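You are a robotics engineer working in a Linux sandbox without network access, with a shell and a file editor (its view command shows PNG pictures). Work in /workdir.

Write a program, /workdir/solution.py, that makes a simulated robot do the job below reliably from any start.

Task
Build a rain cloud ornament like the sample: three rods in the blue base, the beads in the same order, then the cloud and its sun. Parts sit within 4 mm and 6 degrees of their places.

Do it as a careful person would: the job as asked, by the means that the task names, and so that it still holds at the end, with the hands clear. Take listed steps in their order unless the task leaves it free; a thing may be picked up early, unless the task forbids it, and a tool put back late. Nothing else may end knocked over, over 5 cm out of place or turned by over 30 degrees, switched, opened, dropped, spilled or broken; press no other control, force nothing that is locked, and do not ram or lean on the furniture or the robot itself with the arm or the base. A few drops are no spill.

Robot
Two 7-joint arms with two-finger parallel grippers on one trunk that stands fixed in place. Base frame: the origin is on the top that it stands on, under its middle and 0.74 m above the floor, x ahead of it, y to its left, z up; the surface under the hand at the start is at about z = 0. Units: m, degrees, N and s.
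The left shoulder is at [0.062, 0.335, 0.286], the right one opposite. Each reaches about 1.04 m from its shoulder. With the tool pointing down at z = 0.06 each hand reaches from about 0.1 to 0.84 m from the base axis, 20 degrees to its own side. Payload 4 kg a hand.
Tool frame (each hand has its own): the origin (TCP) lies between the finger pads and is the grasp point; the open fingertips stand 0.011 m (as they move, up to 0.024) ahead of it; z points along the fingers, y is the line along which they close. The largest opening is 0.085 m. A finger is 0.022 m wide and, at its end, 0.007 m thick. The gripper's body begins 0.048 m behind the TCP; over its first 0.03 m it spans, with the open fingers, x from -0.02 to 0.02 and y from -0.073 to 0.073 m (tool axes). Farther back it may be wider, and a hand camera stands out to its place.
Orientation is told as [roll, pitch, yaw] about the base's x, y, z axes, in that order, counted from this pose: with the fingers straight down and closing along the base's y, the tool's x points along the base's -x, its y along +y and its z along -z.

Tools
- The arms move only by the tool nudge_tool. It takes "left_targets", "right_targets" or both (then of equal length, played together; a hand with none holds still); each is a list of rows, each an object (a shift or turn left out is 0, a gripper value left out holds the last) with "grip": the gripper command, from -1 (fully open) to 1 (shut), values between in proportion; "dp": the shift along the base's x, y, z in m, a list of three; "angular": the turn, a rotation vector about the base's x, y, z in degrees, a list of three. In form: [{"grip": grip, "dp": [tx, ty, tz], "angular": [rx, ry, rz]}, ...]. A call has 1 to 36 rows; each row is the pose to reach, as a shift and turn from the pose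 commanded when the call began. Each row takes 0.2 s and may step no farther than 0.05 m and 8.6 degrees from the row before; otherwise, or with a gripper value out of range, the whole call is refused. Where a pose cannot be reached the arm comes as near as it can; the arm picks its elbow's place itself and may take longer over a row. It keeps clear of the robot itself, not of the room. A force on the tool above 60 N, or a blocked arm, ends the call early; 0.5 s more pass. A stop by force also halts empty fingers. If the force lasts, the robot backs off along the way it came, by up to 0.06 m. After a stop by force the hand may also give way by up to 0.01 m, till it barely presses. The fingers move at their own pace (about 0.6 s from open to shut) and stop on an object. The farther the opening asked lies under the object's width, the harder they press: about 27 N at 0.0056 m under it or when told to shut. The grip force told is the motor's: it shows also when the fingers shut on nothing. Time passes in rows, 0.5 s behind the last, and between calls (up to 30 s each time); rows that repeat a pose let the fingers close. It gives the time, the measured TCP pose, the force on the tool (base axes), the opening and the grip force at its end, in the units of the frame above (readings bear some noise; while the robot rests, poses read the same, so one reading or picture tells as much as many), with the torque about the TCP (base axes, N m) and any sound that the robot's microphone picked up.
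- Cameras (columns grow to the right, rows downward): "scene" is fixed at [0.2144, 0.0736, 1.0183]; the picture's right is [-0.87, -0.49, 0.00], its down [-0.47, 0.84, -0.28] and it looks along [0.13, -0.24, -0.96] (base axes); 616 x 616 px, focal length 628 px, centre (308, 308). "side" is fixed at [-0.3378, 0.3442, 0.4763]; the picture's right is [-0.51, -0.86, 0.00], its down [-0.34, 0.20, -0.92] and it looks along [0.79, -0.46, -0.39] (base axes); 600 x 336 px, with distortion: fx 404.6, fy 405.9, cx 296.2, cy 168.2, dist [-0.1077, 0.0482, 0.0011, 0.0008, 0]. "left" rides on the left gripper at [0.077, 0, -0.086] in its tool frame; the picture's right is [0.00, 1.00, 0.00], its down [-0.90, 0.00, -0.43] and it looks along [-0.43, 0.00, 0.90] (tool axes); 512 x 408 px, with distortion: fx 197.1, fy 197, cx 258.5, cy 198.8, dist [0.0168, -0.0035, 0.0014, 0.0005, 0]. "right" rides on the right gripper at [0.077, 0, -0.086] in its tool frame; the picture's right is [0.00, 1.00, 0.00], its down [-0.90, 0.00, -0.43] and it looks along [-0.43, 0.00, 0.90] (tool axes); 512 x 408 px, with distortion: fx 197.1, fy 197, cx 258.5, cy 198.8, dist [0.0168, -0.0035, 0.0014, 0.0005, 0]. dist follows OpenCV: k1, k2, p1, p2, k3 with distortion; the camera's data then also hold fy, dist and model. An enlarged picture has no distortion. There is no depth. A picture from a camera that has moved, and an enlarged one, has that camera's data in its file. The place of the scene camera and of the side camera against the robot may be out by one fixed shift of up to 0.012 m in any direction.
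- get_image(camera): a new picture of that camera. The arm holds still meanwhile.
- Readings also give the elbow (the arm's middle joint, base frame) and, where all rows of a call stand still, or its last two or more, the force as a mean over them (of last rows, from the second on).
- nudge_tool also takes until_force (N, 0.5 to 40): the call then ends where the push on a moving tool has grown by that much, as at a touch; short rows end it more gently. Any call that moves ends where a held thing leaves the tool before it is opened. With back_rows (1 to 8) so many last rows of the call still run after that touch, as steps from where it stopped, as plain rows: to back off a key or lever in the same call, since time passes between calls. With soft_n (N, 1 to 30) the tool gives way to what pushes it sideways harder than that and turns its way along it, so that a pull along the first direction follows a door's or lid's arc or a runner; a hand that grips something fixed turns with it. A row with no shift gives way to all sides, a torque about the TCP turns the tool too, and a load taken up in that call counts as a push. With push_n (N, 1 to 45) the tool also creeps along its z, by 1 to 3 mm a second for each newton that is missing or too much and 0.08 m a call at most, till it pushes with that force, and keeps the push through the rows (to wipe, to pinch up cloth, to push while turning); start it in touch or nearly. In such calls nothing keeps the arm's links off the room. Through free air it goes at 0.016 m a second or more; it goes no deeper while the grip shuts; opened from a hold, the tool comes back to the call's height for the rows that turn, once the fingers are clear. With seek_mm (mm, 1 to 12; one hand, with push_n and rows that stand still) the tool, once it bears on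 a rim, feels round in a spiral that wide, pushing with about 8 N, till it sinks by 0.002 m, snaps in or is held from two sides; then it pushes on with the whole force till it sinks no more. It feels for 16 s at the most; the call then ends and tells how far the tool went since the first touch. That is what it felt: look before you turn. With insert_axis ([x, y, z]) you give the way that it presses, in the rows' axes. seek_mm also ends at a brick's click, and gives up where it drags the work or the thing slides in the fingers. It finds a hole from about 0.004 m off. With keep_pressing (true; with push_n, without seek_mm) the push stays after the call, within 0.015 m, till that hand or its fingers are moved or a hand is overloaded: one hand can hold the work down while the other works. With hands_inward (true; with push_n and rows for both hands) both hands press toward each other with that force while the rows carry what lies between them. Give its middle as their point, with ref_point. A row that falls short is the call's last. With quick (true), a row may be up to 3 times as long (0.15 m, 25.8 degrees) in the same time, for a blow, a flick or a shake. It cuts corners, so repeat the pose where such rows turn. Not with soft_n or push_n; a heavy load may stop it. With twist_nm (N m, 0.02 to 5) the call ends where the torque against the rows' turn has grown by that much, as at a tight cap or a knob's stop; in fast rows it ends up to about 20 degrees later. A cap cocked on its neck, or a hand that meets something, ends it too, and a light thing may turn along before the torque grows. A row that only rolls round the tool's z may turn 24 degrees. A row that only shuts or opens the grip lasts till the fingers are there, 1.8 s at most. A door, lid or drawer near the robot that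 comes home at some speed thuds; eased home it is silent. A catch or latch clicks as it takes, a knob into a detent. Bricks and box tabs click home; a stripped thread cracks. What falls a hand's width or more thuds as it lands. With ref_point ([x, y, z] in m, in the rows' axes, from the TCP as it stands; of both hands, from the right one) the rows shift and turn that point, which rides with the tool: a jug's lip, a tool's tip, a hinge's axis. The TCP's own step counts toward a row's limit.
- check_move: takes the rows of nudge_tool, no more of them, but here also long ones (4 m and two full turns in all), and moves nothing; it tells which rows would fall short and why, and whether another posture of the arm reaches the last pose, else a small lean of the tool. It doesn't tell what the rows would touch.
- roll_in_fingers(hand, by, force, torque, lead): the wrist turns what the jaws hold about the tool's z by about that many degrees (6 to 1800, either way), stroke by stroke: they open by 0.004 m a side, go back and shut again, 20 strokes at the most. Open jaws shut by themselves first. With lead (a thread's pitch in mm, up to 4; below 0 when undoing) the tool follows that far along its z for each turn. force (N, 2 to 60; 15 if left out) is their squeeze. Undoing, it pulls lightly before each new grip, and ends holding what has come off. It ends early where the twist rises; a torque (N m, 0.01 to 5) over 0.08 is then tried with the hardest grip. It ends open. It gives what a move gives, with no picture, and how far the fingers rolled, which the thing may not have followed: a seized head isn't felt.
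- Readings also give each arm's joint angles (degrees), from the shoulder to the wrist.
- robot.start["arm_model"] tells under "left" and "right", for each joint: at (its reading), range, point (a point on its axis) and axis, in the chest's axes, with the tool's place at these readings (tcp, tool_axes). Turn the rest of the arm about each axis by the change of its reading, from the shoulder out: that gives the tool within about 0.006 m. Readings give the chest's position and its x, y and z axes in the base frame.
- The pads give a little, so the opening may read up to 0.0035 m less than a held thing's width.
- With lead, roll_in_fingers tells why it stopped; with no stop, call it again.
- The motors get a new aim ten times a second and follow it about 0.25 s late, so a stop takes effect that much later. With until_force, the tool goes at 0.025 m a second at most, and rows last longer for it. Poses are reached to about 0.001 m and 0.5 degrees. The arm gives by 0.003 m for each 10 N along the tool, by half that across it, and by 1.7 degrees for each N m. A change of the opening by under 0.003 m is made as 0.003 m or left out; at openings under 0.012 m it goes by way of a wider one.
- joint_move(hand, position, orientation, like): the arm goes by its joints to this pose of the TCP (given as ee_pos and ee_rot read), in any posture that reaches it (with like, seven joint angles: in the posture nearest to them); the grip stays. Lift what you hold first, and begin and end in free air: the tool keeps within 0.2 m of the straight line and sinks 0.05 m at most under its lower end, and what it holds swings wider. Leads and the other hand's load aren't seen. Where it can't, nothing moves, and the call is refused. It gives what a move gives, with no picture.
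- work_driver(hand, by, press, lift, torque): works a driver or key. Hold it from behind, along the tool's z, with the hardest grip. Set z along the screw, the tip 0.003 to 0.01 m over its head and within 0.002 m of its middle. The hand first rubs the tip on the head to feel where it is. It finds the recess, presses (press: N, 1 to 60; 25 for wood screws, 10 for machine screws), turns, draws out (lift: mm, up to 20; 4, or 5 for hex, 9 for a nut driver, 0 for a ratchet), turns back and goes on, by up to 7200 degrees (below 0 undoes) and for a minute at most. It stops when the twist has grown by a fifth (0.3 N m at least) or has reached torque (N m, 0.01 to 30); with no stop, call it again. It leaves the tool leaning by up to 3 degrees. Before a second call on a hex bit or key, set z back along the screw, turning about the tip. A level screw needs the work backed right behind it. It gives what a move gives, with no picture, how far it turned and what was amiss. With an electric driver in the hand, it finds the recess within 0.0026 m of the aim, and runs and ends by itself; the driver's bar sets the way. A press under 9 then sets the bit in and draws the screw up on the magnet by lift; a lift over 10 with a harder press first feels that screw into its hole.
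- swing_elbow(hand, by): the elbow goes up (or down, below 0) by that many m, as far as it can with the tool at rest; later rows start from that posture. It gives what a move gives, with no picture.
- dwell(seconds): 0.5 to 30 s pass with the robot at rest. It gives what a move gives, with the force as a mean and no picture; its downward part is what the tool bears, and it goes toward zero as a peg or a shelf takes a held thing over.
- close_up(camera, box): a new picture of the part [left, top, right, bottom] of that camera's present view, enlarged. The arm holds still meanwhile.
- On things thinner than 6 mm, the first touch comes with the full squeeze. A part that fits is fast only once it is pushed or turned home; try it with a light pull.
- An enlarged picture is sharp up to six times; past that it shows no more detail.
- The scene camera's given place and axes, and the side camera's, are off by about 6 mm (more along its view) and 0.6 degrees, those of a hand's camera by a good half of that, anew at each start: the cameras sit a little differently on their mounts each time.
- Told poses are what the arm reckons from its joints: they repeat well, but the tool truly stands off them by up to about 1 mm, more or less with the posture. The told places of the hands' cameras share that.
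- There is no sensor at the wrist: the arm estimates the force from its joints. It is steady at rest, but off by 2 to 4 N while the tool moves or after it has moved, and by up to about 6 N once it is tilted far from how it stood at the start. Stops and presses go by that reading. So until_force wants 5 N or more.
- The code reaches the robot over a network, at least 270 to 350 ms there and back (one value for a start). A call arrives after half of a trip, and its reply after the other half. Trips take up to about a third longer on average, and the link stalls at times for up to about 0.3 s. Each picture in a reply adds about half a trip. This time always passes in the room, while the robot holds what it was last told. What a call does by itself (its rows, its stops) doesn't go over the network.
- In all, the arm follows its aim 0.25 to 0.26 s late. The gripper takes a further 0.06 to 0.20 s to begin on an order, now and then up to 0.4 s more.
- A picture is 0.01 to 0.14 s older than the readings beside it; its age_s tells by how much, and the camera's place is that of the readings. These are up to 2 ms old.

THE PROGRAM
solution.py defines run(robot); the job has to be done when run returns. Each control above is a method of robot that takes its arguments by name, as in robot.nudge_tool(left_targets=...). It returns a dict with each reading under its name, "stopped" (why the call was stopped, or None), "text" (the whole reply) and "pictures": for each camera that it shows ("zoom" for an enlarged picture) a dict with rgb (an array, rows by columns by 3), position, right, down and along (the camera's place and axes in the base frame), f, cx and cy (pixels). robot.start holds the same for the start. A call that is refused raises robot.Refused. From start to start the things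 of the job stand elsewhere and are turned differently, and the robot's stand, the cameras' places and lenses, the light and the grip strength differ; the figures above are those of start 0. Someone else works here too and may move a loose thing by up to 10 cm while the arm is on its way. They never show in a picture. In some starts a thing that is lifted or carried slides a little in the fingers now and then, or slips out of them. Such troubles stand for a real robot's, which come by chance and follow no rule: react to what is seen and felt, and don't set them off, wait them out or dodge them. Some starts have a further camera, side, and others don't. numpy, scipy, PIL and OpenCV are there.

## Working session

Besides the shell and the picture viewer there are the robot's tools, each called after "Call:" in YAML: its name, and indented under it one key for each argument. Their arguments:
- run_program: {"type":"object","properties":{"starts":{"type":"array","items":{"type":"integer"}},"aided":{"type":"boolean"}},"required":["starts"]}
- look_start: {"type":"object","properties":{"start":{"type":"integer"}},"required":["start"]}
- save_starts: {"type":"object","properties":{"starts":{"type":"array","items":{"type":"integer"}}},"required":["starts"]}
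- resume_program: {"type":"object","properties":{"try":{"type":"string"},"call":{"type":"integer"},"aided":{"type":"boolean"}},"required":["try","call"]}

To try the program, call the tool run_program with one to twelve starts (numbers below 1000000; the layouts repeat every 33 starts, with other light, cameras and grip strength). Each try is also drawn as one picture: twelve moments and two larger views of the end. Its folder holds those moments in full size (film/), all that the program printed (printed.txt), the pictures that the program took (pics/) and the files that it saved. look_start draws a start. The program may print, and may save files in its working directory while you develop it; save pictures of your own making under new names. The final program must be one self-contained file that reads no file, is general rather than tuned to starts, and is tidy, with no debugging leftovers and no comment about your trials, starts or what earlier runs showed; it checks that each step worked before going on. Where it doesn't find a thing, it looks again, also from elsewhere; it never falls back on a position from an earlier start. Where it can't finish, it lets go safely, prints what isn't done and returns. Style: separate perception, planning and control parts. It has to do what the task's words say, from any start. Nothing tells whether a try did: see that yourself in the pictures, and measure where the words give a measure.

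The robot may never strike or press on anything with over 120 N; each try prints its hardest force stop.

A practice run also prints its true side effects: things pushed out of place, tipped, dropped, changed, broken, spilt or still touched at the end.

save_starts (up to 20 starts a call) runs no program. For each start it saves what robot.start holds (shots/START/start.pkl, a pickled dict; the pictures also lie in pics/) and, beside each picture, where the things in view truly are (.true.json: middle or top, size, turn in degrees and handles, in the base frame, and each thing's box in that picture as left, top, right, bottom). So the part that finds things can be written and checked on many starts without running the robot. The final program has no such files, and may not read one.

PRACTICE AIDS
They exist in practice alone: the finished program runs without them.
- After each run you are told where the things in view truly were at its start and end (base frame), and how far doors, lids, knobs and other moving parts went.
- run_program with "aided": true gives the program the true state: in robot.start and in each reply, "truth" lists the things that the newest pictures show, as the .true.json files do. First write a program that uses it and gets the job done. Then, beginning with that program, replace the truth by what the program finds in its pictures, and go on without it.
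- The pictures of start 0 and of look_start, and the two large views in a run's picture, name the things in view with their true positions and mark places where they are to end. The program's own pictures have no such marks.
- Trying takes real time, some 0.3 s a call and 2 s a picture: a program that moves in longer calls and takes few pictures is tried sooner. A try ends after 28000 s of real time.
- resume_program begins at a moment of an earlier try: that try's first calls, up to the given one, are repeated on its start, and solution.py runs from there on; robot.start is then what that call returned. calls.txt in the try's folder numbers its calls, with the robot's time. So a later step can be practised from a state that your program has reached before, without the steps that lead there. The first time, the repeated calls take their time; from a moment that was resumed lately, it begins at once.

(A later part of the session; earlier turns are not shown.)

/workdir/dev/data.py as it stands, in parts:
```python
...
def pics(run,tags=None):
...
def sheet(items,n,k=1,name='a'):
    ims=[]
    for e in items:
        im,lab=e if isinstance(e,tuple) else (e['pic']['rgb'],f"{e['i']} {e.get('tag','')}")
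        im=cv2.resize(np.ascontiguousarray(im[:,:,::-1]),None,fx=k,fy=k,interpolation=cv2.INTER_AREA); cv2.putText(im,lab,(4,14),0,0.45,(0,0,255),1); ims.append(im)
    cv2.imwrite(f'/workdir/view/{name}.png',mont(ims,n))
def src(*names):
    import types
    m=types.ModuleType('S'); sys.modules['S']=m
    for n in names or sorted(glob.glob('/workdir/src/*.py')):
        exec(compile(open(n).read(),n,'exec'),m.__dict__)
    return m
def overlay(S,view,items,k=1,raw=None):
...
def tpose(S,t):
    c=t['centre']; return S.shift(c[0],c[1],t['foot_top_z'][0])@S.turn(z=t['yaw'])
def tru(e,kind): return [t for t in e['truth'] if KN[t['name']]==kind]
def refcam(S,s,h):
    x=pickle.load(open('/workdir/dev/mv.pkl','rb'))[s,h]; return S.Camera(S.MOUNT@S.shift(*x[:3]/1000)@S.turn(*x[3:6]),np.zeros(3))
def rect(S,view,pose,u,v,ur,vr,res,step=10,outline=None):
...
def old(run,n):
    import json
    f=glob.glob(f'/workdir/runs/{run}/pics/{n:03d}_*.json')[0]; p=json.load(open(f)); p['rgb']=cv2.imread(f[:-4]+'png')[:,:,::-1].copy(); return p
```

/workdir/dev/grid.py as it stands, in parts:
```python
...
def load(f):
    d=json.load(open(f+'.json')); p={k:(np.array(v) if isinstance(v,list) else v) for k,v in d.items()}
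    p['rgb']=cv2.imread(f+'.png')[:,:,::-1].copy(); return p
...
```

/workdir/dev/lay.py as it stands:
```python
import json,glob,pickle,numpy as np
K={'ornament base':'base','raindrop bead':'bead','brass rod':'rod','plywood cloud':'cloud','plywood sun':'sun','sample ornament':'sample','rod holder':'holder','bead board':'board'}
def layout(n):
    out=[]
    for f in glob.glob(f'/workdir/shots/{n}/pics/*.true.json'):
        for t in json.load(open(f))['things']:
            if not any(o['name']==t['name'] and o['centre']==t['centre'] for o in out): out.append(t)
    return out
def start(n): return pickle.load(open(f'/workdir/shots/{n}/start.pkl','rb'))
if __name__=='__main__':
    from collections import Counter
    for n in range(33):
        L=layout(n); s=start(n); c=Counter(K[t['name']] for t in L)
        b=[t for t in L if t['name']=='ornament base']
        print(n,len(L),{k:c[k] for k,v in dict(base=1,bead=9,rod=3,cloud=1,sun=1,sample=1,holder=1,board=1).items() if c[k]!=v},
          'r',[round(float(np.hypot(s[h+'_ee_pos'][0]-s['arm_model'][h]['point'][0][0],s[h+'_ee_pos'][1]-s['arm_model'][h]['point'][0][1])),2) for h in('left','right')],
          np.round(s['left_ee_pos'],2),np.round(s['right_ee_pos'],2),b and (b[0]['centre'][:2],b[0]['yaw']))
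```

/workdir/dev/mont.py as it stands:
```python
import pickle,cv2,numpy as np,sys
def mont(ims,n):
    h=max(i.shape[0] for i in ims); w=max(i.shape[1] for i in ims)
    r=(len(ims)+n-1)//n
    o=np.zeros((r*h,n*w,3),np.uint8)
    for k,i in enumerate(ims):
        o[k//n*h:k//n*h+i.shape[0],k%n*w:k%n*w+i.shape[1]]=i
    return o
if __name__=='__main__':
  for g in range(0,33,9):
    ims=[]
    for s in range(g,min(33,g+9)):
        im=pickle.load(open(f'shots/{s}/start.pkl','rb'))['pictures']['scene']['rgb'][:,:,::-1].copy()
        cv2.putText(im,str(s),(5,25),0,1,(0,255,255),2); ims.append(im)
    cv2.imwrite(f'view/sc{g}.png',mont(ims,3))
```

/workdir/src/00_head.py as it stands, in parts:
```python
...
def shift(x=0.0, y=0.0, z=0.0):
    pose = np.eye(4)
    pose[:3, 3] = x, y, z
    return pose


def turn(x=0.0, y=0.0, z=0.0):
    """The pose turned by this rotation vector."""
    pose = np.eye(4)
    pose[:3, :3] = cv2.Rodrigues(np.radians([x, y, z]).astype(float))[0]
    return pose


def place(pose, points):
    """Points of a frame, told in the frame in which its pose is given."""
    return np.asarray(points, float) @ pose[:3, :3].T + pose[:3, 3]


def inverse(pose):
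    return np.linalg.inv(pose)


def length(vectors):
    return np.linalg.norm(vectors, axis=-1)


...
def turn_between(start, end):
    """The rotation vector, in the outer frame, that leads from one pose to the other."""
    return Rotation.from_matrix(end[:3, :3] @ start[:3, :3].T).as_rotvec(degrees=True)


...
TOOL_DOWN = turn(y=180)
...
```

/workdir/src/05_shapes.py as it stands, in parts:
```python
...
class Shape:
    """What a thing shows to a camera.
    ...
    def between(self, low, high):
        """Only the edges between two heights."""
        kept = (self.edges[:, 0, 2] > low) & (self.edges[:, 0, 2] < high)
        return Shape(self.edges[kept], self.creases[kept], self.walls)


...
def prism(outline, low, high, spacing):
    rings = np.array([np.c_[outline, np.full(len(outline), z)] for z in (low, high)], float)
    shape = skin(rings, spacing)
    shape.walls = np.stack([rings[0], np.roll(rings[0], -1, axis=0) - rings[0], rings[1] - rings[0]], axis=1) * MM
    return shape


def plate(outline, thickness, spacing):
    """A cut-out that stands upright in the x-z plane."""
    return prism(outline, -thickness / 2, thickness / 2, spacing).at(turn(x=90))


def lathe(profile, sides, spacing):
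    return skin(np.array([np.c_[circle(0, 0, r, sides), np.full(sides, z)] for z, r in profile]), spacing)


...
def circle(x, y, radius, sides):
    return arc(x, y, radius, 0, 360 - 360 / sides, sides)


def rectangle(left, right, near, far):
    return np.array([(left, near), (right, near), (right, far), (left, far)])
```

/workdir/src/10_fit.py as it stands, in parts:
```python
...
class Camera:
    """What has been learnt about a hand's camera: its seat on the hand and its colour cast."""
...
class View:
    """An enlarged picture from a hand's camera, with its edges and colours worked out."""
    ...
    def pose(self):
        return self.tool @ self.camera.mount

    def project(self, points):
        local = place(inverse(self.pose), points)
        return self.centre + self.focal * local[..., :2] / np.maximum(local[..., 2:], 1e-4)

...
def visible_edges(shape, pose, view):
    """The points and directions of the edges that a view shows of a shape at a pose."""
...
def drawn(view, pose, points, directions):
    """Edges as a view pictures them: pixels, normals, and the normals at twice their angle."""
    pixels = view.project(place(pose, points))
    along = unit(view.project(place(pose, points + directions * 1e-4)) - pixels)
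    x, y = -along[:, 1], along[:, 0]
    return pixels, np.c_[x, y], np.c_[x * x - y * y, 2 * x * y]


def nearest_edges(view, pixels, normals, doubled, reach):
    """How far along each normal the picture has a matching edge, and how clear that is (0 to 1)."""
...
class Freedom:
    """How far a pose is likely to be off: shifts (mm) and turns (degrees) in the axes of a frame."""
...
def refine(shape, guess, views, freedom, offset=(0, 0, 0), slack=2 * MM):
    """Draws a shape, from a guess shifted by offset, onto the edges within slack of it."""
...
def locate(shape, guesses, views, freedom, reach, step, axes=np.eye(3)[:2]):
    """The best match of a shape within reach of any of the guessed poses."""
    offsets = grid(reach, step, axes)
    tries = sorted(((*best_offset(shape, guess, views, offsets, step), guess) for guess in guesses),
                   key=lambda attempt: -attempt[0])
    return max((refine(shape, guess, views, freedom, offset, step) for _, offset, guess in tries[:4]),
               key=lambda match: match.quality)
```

View /workdir/view/a.png

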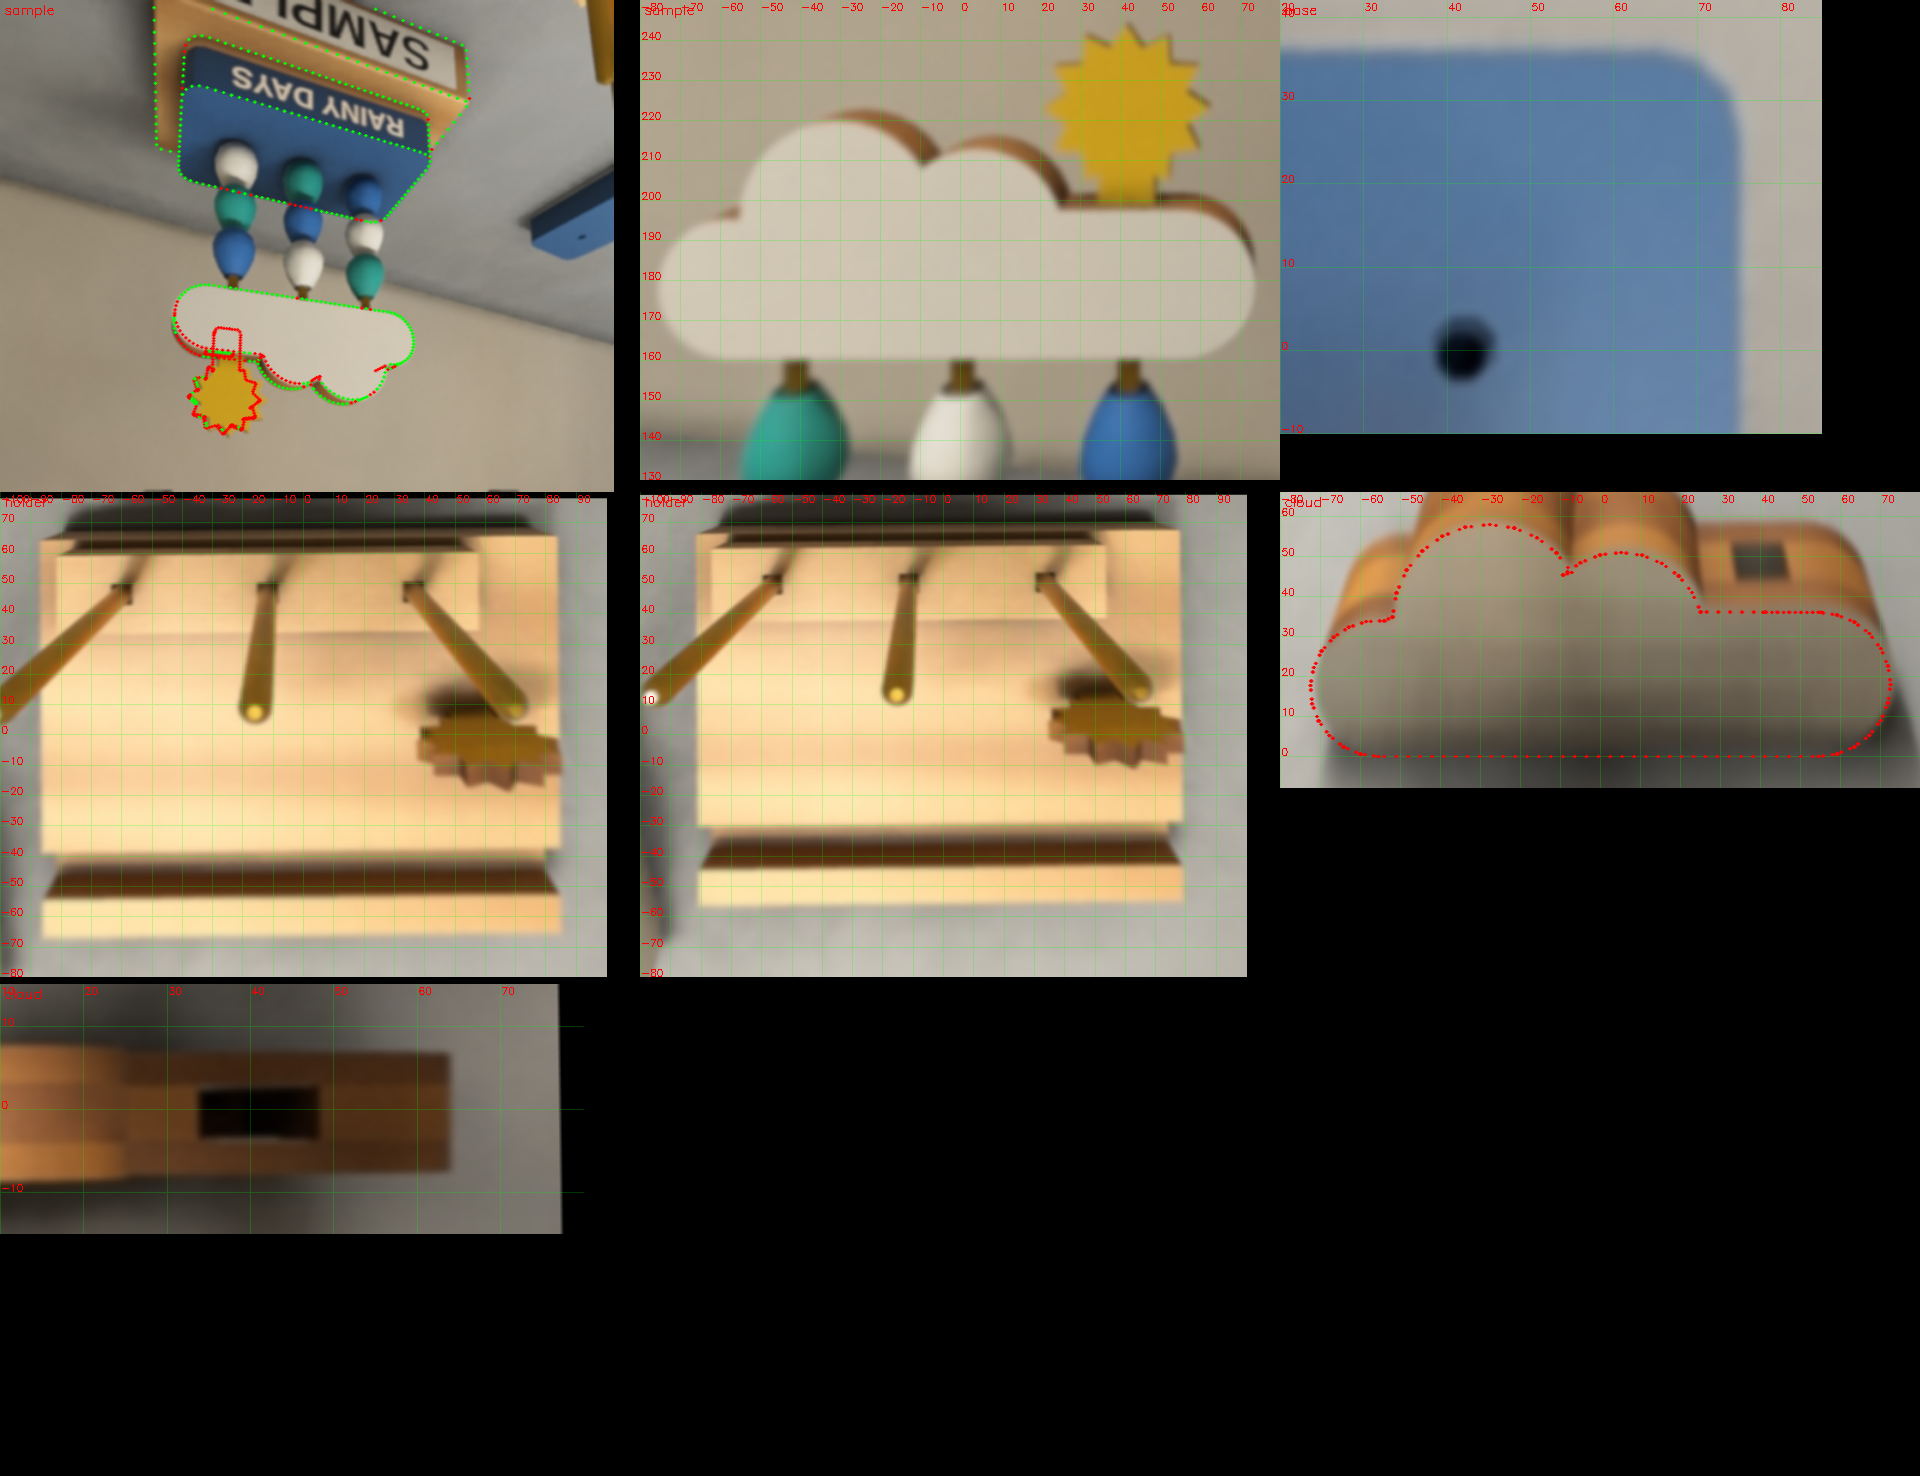

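```bash
cd /workdir/dev && cat > shapefit.py <<'EOF'
from data import *
def shapefit(S,make,x0,obs,prior,iters=8,r0=6):
    x=np.array(x0,float); poses=[o[1] for o in obs]; n=len(x); N=n+6*len(obs); tot=np.zeros(N)
    W=np.r_[1/np.array(prior,float)**2,np.tile([1/9,1/9,1/4,4,4,1],len(obs))]
    for it in range(iters):
        sh=make(x); ds=[make(x+1e-5*e) for e in np.eye(n)]; A=np.diag(W); b=-W*tot; R=max(2.5,r0*0.75**it); allm=[]
        for j,(v,_) in enumerate(obs):
            P=poses[j]; p,d=S.visible_edges(sh,P,v)
            if not len(p): continue
            idx=[np.flatnonzero((sh.edges[:,0]==q).all(1))[0] for q in p]
            px,nn,db=S.drawn(v,P,p,d); m,c=S.nearest_edges(v,px,nn,db,R); J=np.zeros((len(p),N))
            for k in range(n):
                if len(ds[k].edges)==len(sh.edges): J[:,k]=((v.project(S.place(P,ds[k].edges[idx,0]))-px)*nn).sum(1)/1e-5
            for k,e in enumerate(np.eye(6)*1e-4): J[:,n+6*j+k]=((v.project(S.place(P@S.shift(*e[:3]/1000)@S.turn(*e[3:]),p))-px)*nn).sum(1)/1e-4
            w=c/(1+(2.5*m/R)**2); A+=(J.T*w)@J; b+=J.T@(w*m); allm+=list(np.abs(m[c>.5]))
        dx=np.linalg.solve(A,b); tot+=dx; x+=dx[:n]
        poses=[P@S.shift(*e[:3]/1000)@S.turn(*e[3:]) for P,e in zip(poses,dx[n:].reshape(-1,6))]
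    print(x,'med',np.median(allm).round(2),len(obs)); return x,poses
EOF
cat > sf1.py <<'EOF'
from shapefit import *
S=src(); out=[]; from numpy import degrees as dg
FREE=S.Freedom((3,3,2),(.7,.7,2))
def gather(kind,tags,shape=None,minq=0.45):
    obs=[]
    for s in (0,8):
        for e in pics(f'007_start{s}',tags):
            v=S.View(e['pic'],refcam(S,s,e['hand']),e['opening'])
            T=[t for t in tru(e,kind) if t['tilt']<3]
            if not T: continue
            t=min(T,key=lambda t:S.length(v.project(t['centre'])-v.size/2))
            m=S.locate(S.SHAPES[shape or kind],[tpose(S,t)],[v],FREE,0.003,0.0005)
            if m.quality>minq: obs.append((v,m.pose))
    return obs
def base(x):
    r=x[0]; sh=S.prism(np.vstack([S.arc(a*(x[3]-r),b*(x[4]-r),r,t,t+90,NN) for a,b,t in[(1,1,0),(-1,1,90),(-1,-1,180),(1,-1,270)]]),0,30,4.1)
    return sum((S.rim(S.circle(u,0,x[1],12),x[2],4) for u in(-42,0,42)),sh)
o=gather('base',['base','post_rod','stage_rod'])
for NN in(4,5,7): shapefit(S,base,[12,3.3,29.5,75,36],o,[3,1,1,.1,.3])
def cross(a,b):
    d=np.hypot(*(b[:2]-a[:2])); t=np.arctan2(*(b[:2]-a[:2])[::-1]); al=np.arccos((a[2]**2+d*d-b[2]**2)/(2*a[2]*d)); p=a[:2]+a[2]*np.array([np.cos(t-al),np.sin(t-al)])
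    return dg(t-al)%360,dg(np.arctan2(*(p-b[:2])[::-1]))%360
def cloud(x):
    A=np.array([x[0],x[1],x[1]]);B=x[2:5];C=x[5:8];D=np.array([x[8],x[9],x[9]])
    b1,c0=cross(B,C); c1,d0=cross(C,D); b0=dg(np.arcsin((2*x[1]-B[1])/B[2])); cloud.a=np.array([b0,b1,c0,c1,d0])
    sh=S.plate(np.vstack([S.arc(*A,-90,90,19),S.arc(*B,b0,b1,13)[:-1],S.arc(*C,c0,c1,17)[:-1],S.arc(*D,d0,270,19)]),x[13],3.1)
    return sh+S.rim(S.rectangle(x[10]-x[11],x[10]+x[11],-x[12],x[12]),2*x[1],1.1)
o=gather('cloud',['cloud','pre_cloud','post_cloud','final'])+[(v,p@S.shift(z=.162)) for v,p in gather('sample',['sample'])]
x,P=shapefit(S,cloud,[54.5,18,5,30,21,-28,34,24,-55.5,17,41.5,7.3,3.3,15],o,[2]*13+[.1],10,8); print(cloud.a)
out+=[(overlay(S,v,[(cloud(x),p)],1.2),'') for (v,_),p in list(zip(o,P))[-1:]]
def bead(x): return S.lathe([(0,x[0]),(x[6],x[1]),(x[7],x[2]),(x[8],x[3]),(x[9],x[4]),(27,x[5])],24,2.5)+S.rim(S.circle(0,0,x[10],16),27,2)
o=gather('bead',['pre_bead'])
o+=[(v,S.refine(S.SHAPES['bead'],p@S.shift(u,0,z),[v],FREE).pose) for v,p in gather('sample',['sample']) for u in(-.042,0,.042) for z in(.124,)]
x,P=shapefit(S,bead,[8.5,11.2,12.5,11.7,9,5.5,3.5,9,15,22,3.5],o,[.5,.5,.03]+[.5]*8)
out+=[(overlay(S,v,[(bead(x),p)],1.2),'') for (v,_),p in list(zip(o,P))[3:4]]
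def rod(x): return S.lathe([(100,x[2]),(132-x[0],x[2]),(132,x[1])],16,1.1).between(.11,1)
o=gather('rod',['pre_rod','post_rod','stage_bead'],'rod tip',0.35)
x,P=shapefit(S,rod,[3,1.5,3],o,[2,1,.1])
out+=[(overlay(S,v,[(rod(x),p)],3)[350:850,460:1060],'') for (v,_),p in list(zip(o,P))[0:1]]
def holder(x): return S.prism(S.rectangle(-85,85,x[1],65),0,x[0],6.1)+S.prism(S.rectangle(-85,85,-65,x[2]),0,x[0],6.1)+S.prism(S.rectangle(*x[3:7]),x[0],40,4.1)
o=gather('holder',['holder'])
x,P=shapefit(S,holder,[26,-37.5,-52.5,-75,55,38,62],o,[2]*7)
sheet(out,3)
EOF
python sf1.py; python - <<'EOF'
from data import *
sheet([(old('005_start0',n)['rgb'],str(n)) for n in (44,45)]+[(e['pic']['rgb'],e['tag']) for e in pickle.load(open('/workdir/runs/006_start0/log.pkl','rb'))['log'][:1]],3,1.2,'b')
import cv2
a,b=cv2.imread('../view/a.png'),cv2.imread('../view/b.png'); w=min(a.shape[1],b.shape[1]); cv2.imwrite('../view/a.png',np.vstack([a[:,:w],b[:,:w]]))
EOF
```

```text
[10.14  3.2  29.17 75.01 36.05] med 0.1 24
[10.3   3.2  29.17 75.   36.04] med 0.11 24
[10.66  3.2  29.16 74.99 36.05] med 0.11 24
[ 55.68  18.07   5.53  30.42  20.89 -28.62  33.85  24.4  -55.77  17.17  41.77   7.17   3.08  14.7 ] med 0.12 10
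[ 15.82 129.56  31.29 179.4   80.75]
[ 8.38 11.06 12.51 11.78  8.65  5.45  3.59  8.9  14.62 21.75  3.47] med 0.11 27
[2.72 1.24 3.  ] med 0.09 24
[ 24.8  -37.29 -52.15 -74.7   54.7   38.18  62.43] med 0.27 2
```

View /workdir/view/a.png

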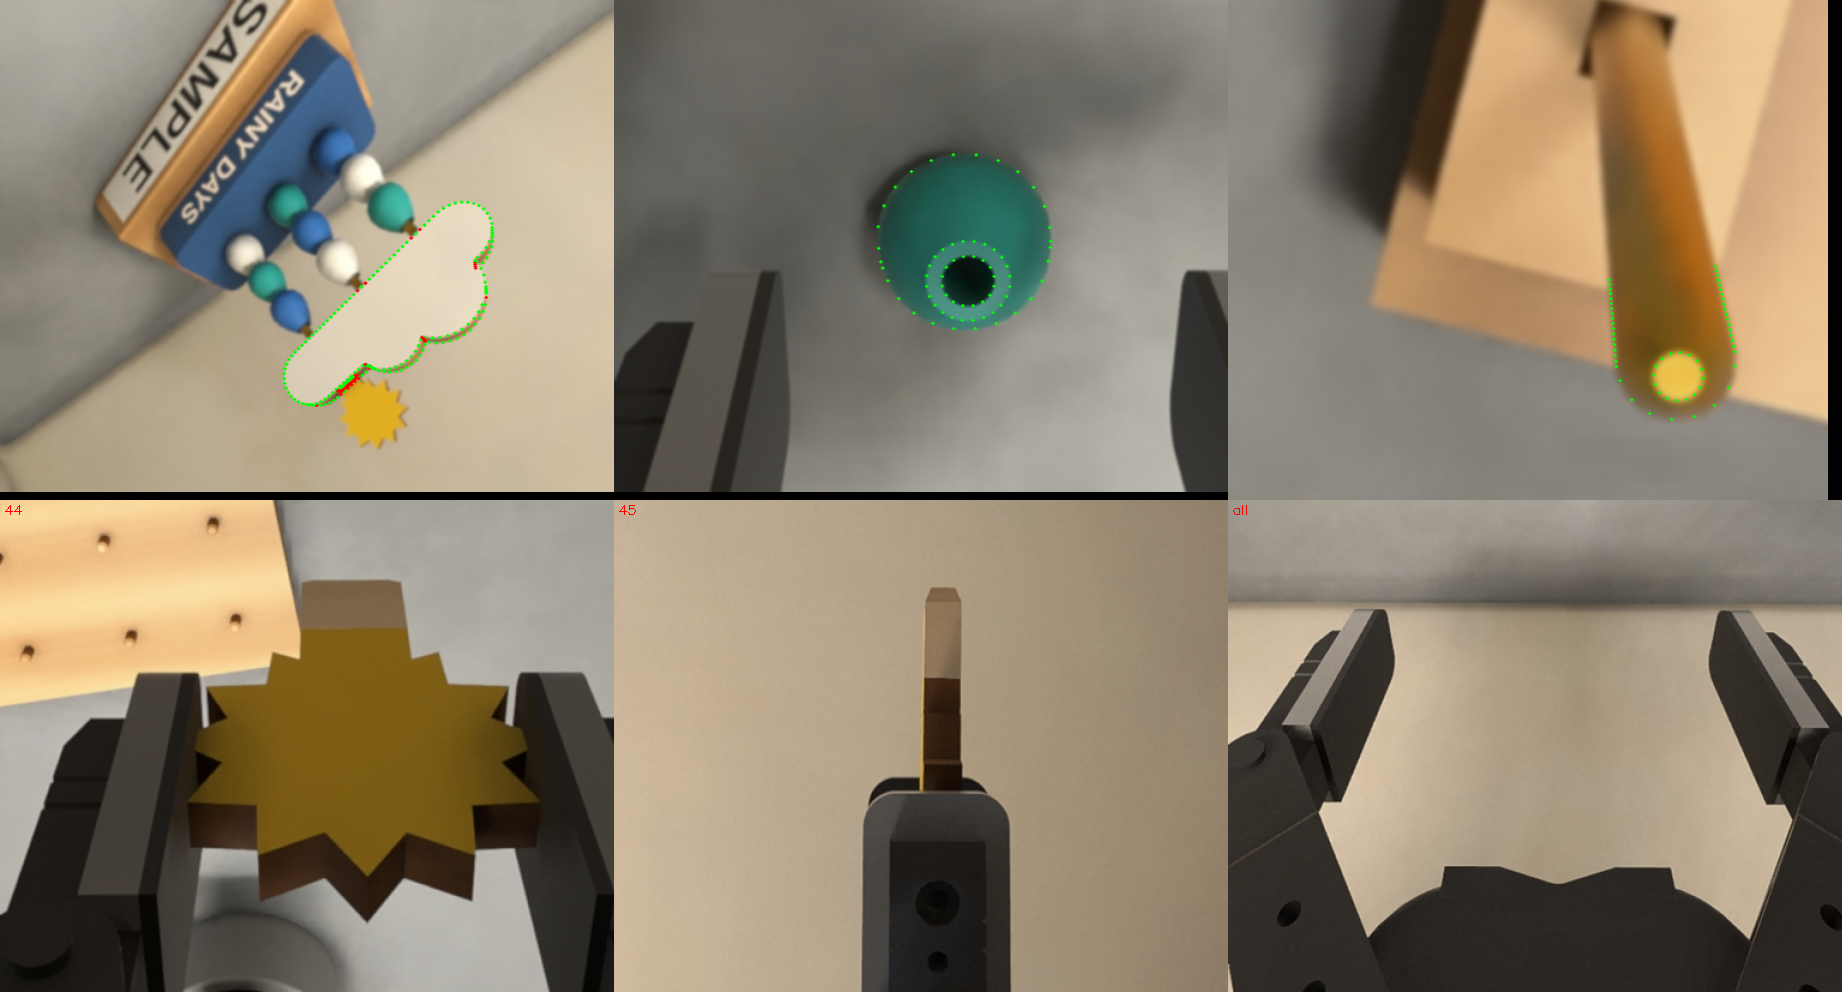

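```bash
cd /workdir/dev && sed -i 's/iters=8,r0=6):/iters=8,r0=6,pp=(3,3,2,.5,.5,1)):/; s/np.tile(\[1\/9,1\/9,1\/4,4,4,1\],len(obs))/np.tile(1\/np.array(pp)**2,len(obs))/' shapefit.py && cat > sf2.py <<'EOF'
from shapefit import *
S=src(); out=[]
def pads(x):
    tip,r,hx,rear,yi,th,px,pz,pv=x
    o=np.vstack([[(-hx,rear),(hx,rear)],S.arc(hx-r,tip-r,r,0,90,6),S.arc(r-hx,tip-r,r,90,180,6)])
    p=S.plate(o,th,1.53); sh=p.at(S.shift(y=(yi+th/2)/1000))+p.at(S.shift(y=-(yi+th/2)/1000))
    palm=S.plate([(-14.7,-60),(14.7,-60),(14.7,pz),(7.4,pz),(0,pv),(-7.4,pz),(-14.7,pz)],2*px,1.03).at(S.turn(z=90))
    k=(palm.edges[:,0,0]<-0.007)&(palm.edges[:,0,2]>-0.054) if SIDE<0 else (palm.edges[:,0,0]>0.007)&(palm.edges[:,0,2]>-0.054)
    k&=np.abs(palm.edges[:,1,1])>.5
    return sh+S.Shape(palm.edges[k],palm.creases[k],palm.walls[:0])
SIDE=1
x0=[11,5.5,11,-26.5,42.6,7,9.6,-48.8,-51]
obs=[];tools=[]
for s,h in[(0,'left'),(0,'right'),(8,'left'),(9,'left'),(19,'left'),(19,'right'),(25,'left'),(25,'right'),(27,'right')]:
    e=[e for e in pickle.load(open(f'/workdir/runs/006_start{s}/log.pkl','rb'))['log'] if e['hand']==h and e['tag']=='all'][0]
    v=S.View(e['pic'],refcam(S,s,h),0.085); v.fingers=v.fingers[:0]; obs.append((v,v.tool))
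x,P=shapefit(S,pads,x0,obs,[1,1,.3,1,1,1,2,2,2],12,10,(.7,.7,.7,.12,.12,.12))
for (v,t),p in zip(obs,P): D=S.inverse(t)@p; print(D[:3,3]*1000,S.turn_between(np.eye(4),D))
print('free from nominal')
for (v,t) in obs:
    ref=v.camera.mount; v.camera=S.Camera(S.MOUNT,0)
    F=S.Freedom((5,5,7),(.5,.5,.5),v.pose)
    m=S.locate(pads(x),[S.shift(*v.pose[:3,2]*d)@t for d in np.arange(-.012,.0121,.002)],[v],F,0.010,0.0008,v.pose[:3,:2].T)
    D=S.inverse(m.pose)@v.pose@S.inverse(ref); print(round(m.quality,2),D[:3,3]*1000,S.turn_between(np.eye(4),D))
out.append((overlay(S,v,[(pads(x),m.pose)],1.2),''))
def sun(x):
    R,r,c,hw,th,neck=x
    pts=np.where(np.arange(21)%2,r,R)[:,None]*S.arc(0,0,1,-60,240,21)+(0,c); tab=np.array([(hw-1,0),(hw,2.5),(hw,neck)])
    return S.plate(np.vstack([tab,pts,tab[::-1]*(-1,1)]),th,1.13)
x0=[20,15.5,40,7,6,23.5]; obs=[]
v=S.View(old('005_start0',44),refcam(S,0,'right'),0.036)
m=S.locate(sun(x0),[v.tool@S.shift(d,0,0.055)@S.TOOL_DOWN@S.turn(z=90) for d in(-.002,0,.002)],[v],S.Freedom((2,2,9),(2,2,2)),0.02,0.0007,v.tool[:3,1:3].T); print(m.quality); obs.append((v,m.pose))
for s in(0,8):
  for e in pics(f'007_start{s}',['pre_sun','holder','sample']):
    v=S.View(e['pic'],refcam(S,s,e['hand']),e['opening'])
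    g=tpose(S,tru(e,'sample')[0])@S.shift(.042,0,.184) if e['tag']=='sample' else tpose(S,tru(e,'sun')[0])
    m=S.locate(sun(x0),[g],[v],S.Freedom((2,2,1),(1,1,2)),0.003,0.0005); print(e['tag'],m.quality); obs.append((v,m.pose))
x,P=shapefit(S,sun,x0,obs,[1,1,1,.2,.3,2])
out+=[(overlay(S,v,[(sun(x),p)],1.2),'') for (v,_),p in zip(obs,P)][0:4:3]
sheet(out,3)
EOF
python sf2.py
```

```text
[ 11.91   9.07  12.2  -26.13  43.15   5.07  10.34 -49.07 -51.19] med 0.19 9
[ 0.61  0.34 -0.5 ] [ 0.11 -0.12 -0.18]
[0.36 0.39 0.74] [ 0.02 -0.07 -0.23]
[ 0.34  0.78 -0.49] [ 0.2  -0.14 -0.07]
[0.2  0.11 0.67] [ 0.05 -0.09 -0.13]
[ 0.5  -0.12 -0.64] [-0.01 -0.06 -0.05]
[ 0.5   0.4  -0.61] [ 0.05  0.14 -0.05]
[ 0.61  0.31 -0.61] [ 0.1  -0.04 -0.05]
[ 0.14 -0.09  1.41] [-0.02  0.03  0.15]
[0.19 0.25 0.59] [ 0.08  0.   -0.33]
free from nominal
0.78 [-0.6  -0.31  0.52] [-0.13  0.18  0.26]
0.82 [-0.32 -0.36 -0.7 ] [0.04 0.2  0.38]
0.77 [-0.33 -0.78  0.51] [-0.27  0.17  0.05]
0.77 [-0.18 -0.09 -0.65] [-0.03  0.15  0.22]
0.76 [-0.49  0.13  0.66] [0.04 0.11 0.09]
0.75 [-0.53 -0.4   0.58] [-0.05 -0.22  0.06]
0.82 [-0.6  -0.31  0.63] [-0.17  0.1   0.01]
0.82 [-0.14  0.06 -1.43] [-0.03 -0.06 -0.26]
0.76 [-0.17 -0.21 -0.56] [-0.06  0.06  0.46]
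0.6306768726529058
sample 0.40498469062093095
holder 0.45880563152027337
pre_sun 0.8183904063752713
sample 0.38329423846435234
holder 0.3513494188434405
pre_sun 0.6905659875288886
[20.77 15.46 39.75  6.94  5.99 23.41] med 0.2 7
```

View /workdir/view/a.png

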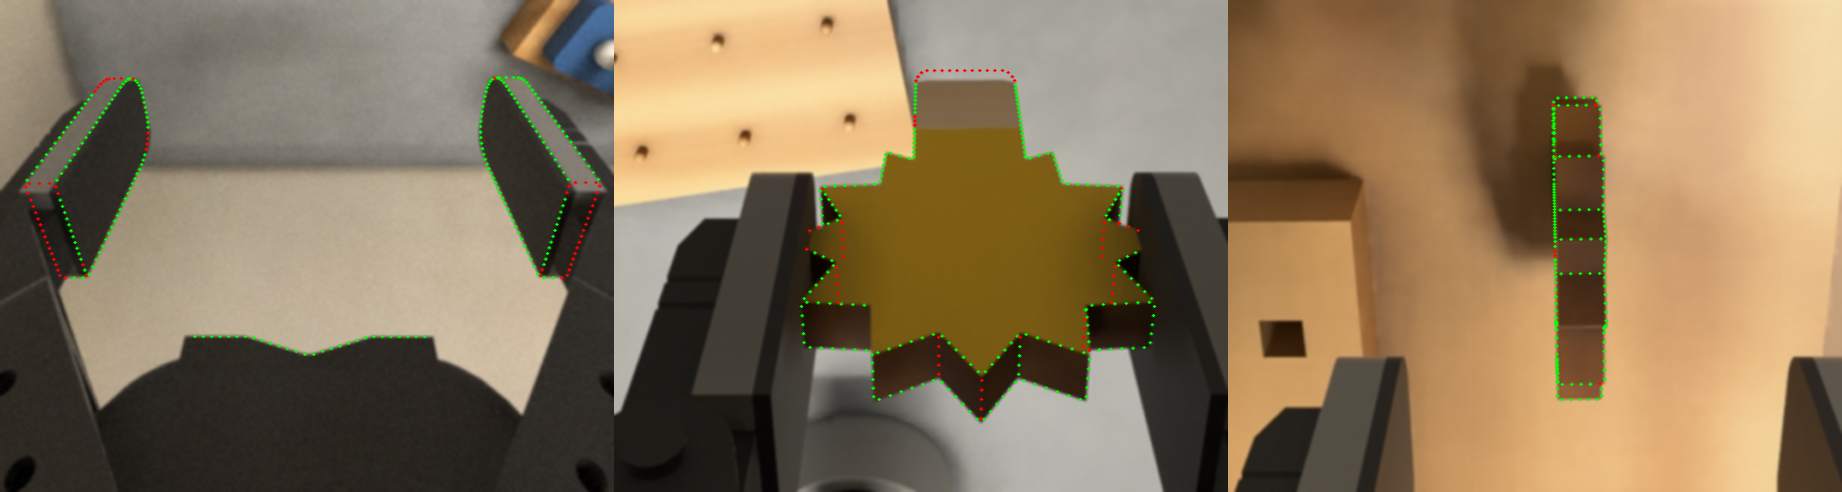

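```bash
cd /workdir/dev && sed -i 's/x0=\[20,15.5,40,7,6,23.5\]/x0=[21,15.5,37.7,7,6,22]/' sf2.py && python sf2.py | tail -8; python - <<'EOF'
import lay
print([ (t['name'],t['size'],t['foot_top_z']) for t in lay.layout(0) if 'sun' in t['name'] or 'cloud' in t['name']])
from data import *
S=src(); out=[]
for e in pics('007_start8',['survey','wide_bead','wide_rod']):
    T=tru(e,'board')
    if not T: continue
    v=S.View(e['pic'],refcam(S,8,e['hand']),e['opening']); m=S.locate(S.SHAPES['board'],[tpose(S,T[0])],[v],S.RESTING,0.004,0.001)
    if m.count>100 and len(out)<3 and e['tag']=='survey': out.append((rect(S,v,m.pose@S.shift(z=.016),(1,0,0),(0,1,0),(-80,80),(-80,80),0.4),''))
sheet(out,3)
EOF
```

```text
0.7858246315230233
sample 0.32332384238369505
holder 0.4121529644990763
pre_sun 0.8908996643400183
sample 0.3316957727978847
holder 0.38045711247106684
pre_sun 0.8298722139372677
[21.05 15.66 37.46  7.03  6.07 20.9 ] med 0.19 7
[('plywood cloud', [0.145, 0.015, 0.058], [0.0, 0.058]), ('plywood sun', [0.038, 0.006, 0.058], [0.01, 0.068])]Traceback (most recent call last):
  File "<stdin>", line 10, in <module>
  File "/workdir/dev/data.py", line 23, in sheet
    cv2.imwrite(f'/workdir/view/{name}.png',mont(ims,n))
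                                            ~~~~^^^^^^^
  File "/workdir/dev/mont.py", line 3, in mont
    h=max(i.shape[0] for i in ims); w=max(i.shape[1] for i in ims)
ValueError: max() iterable argument is empty
```

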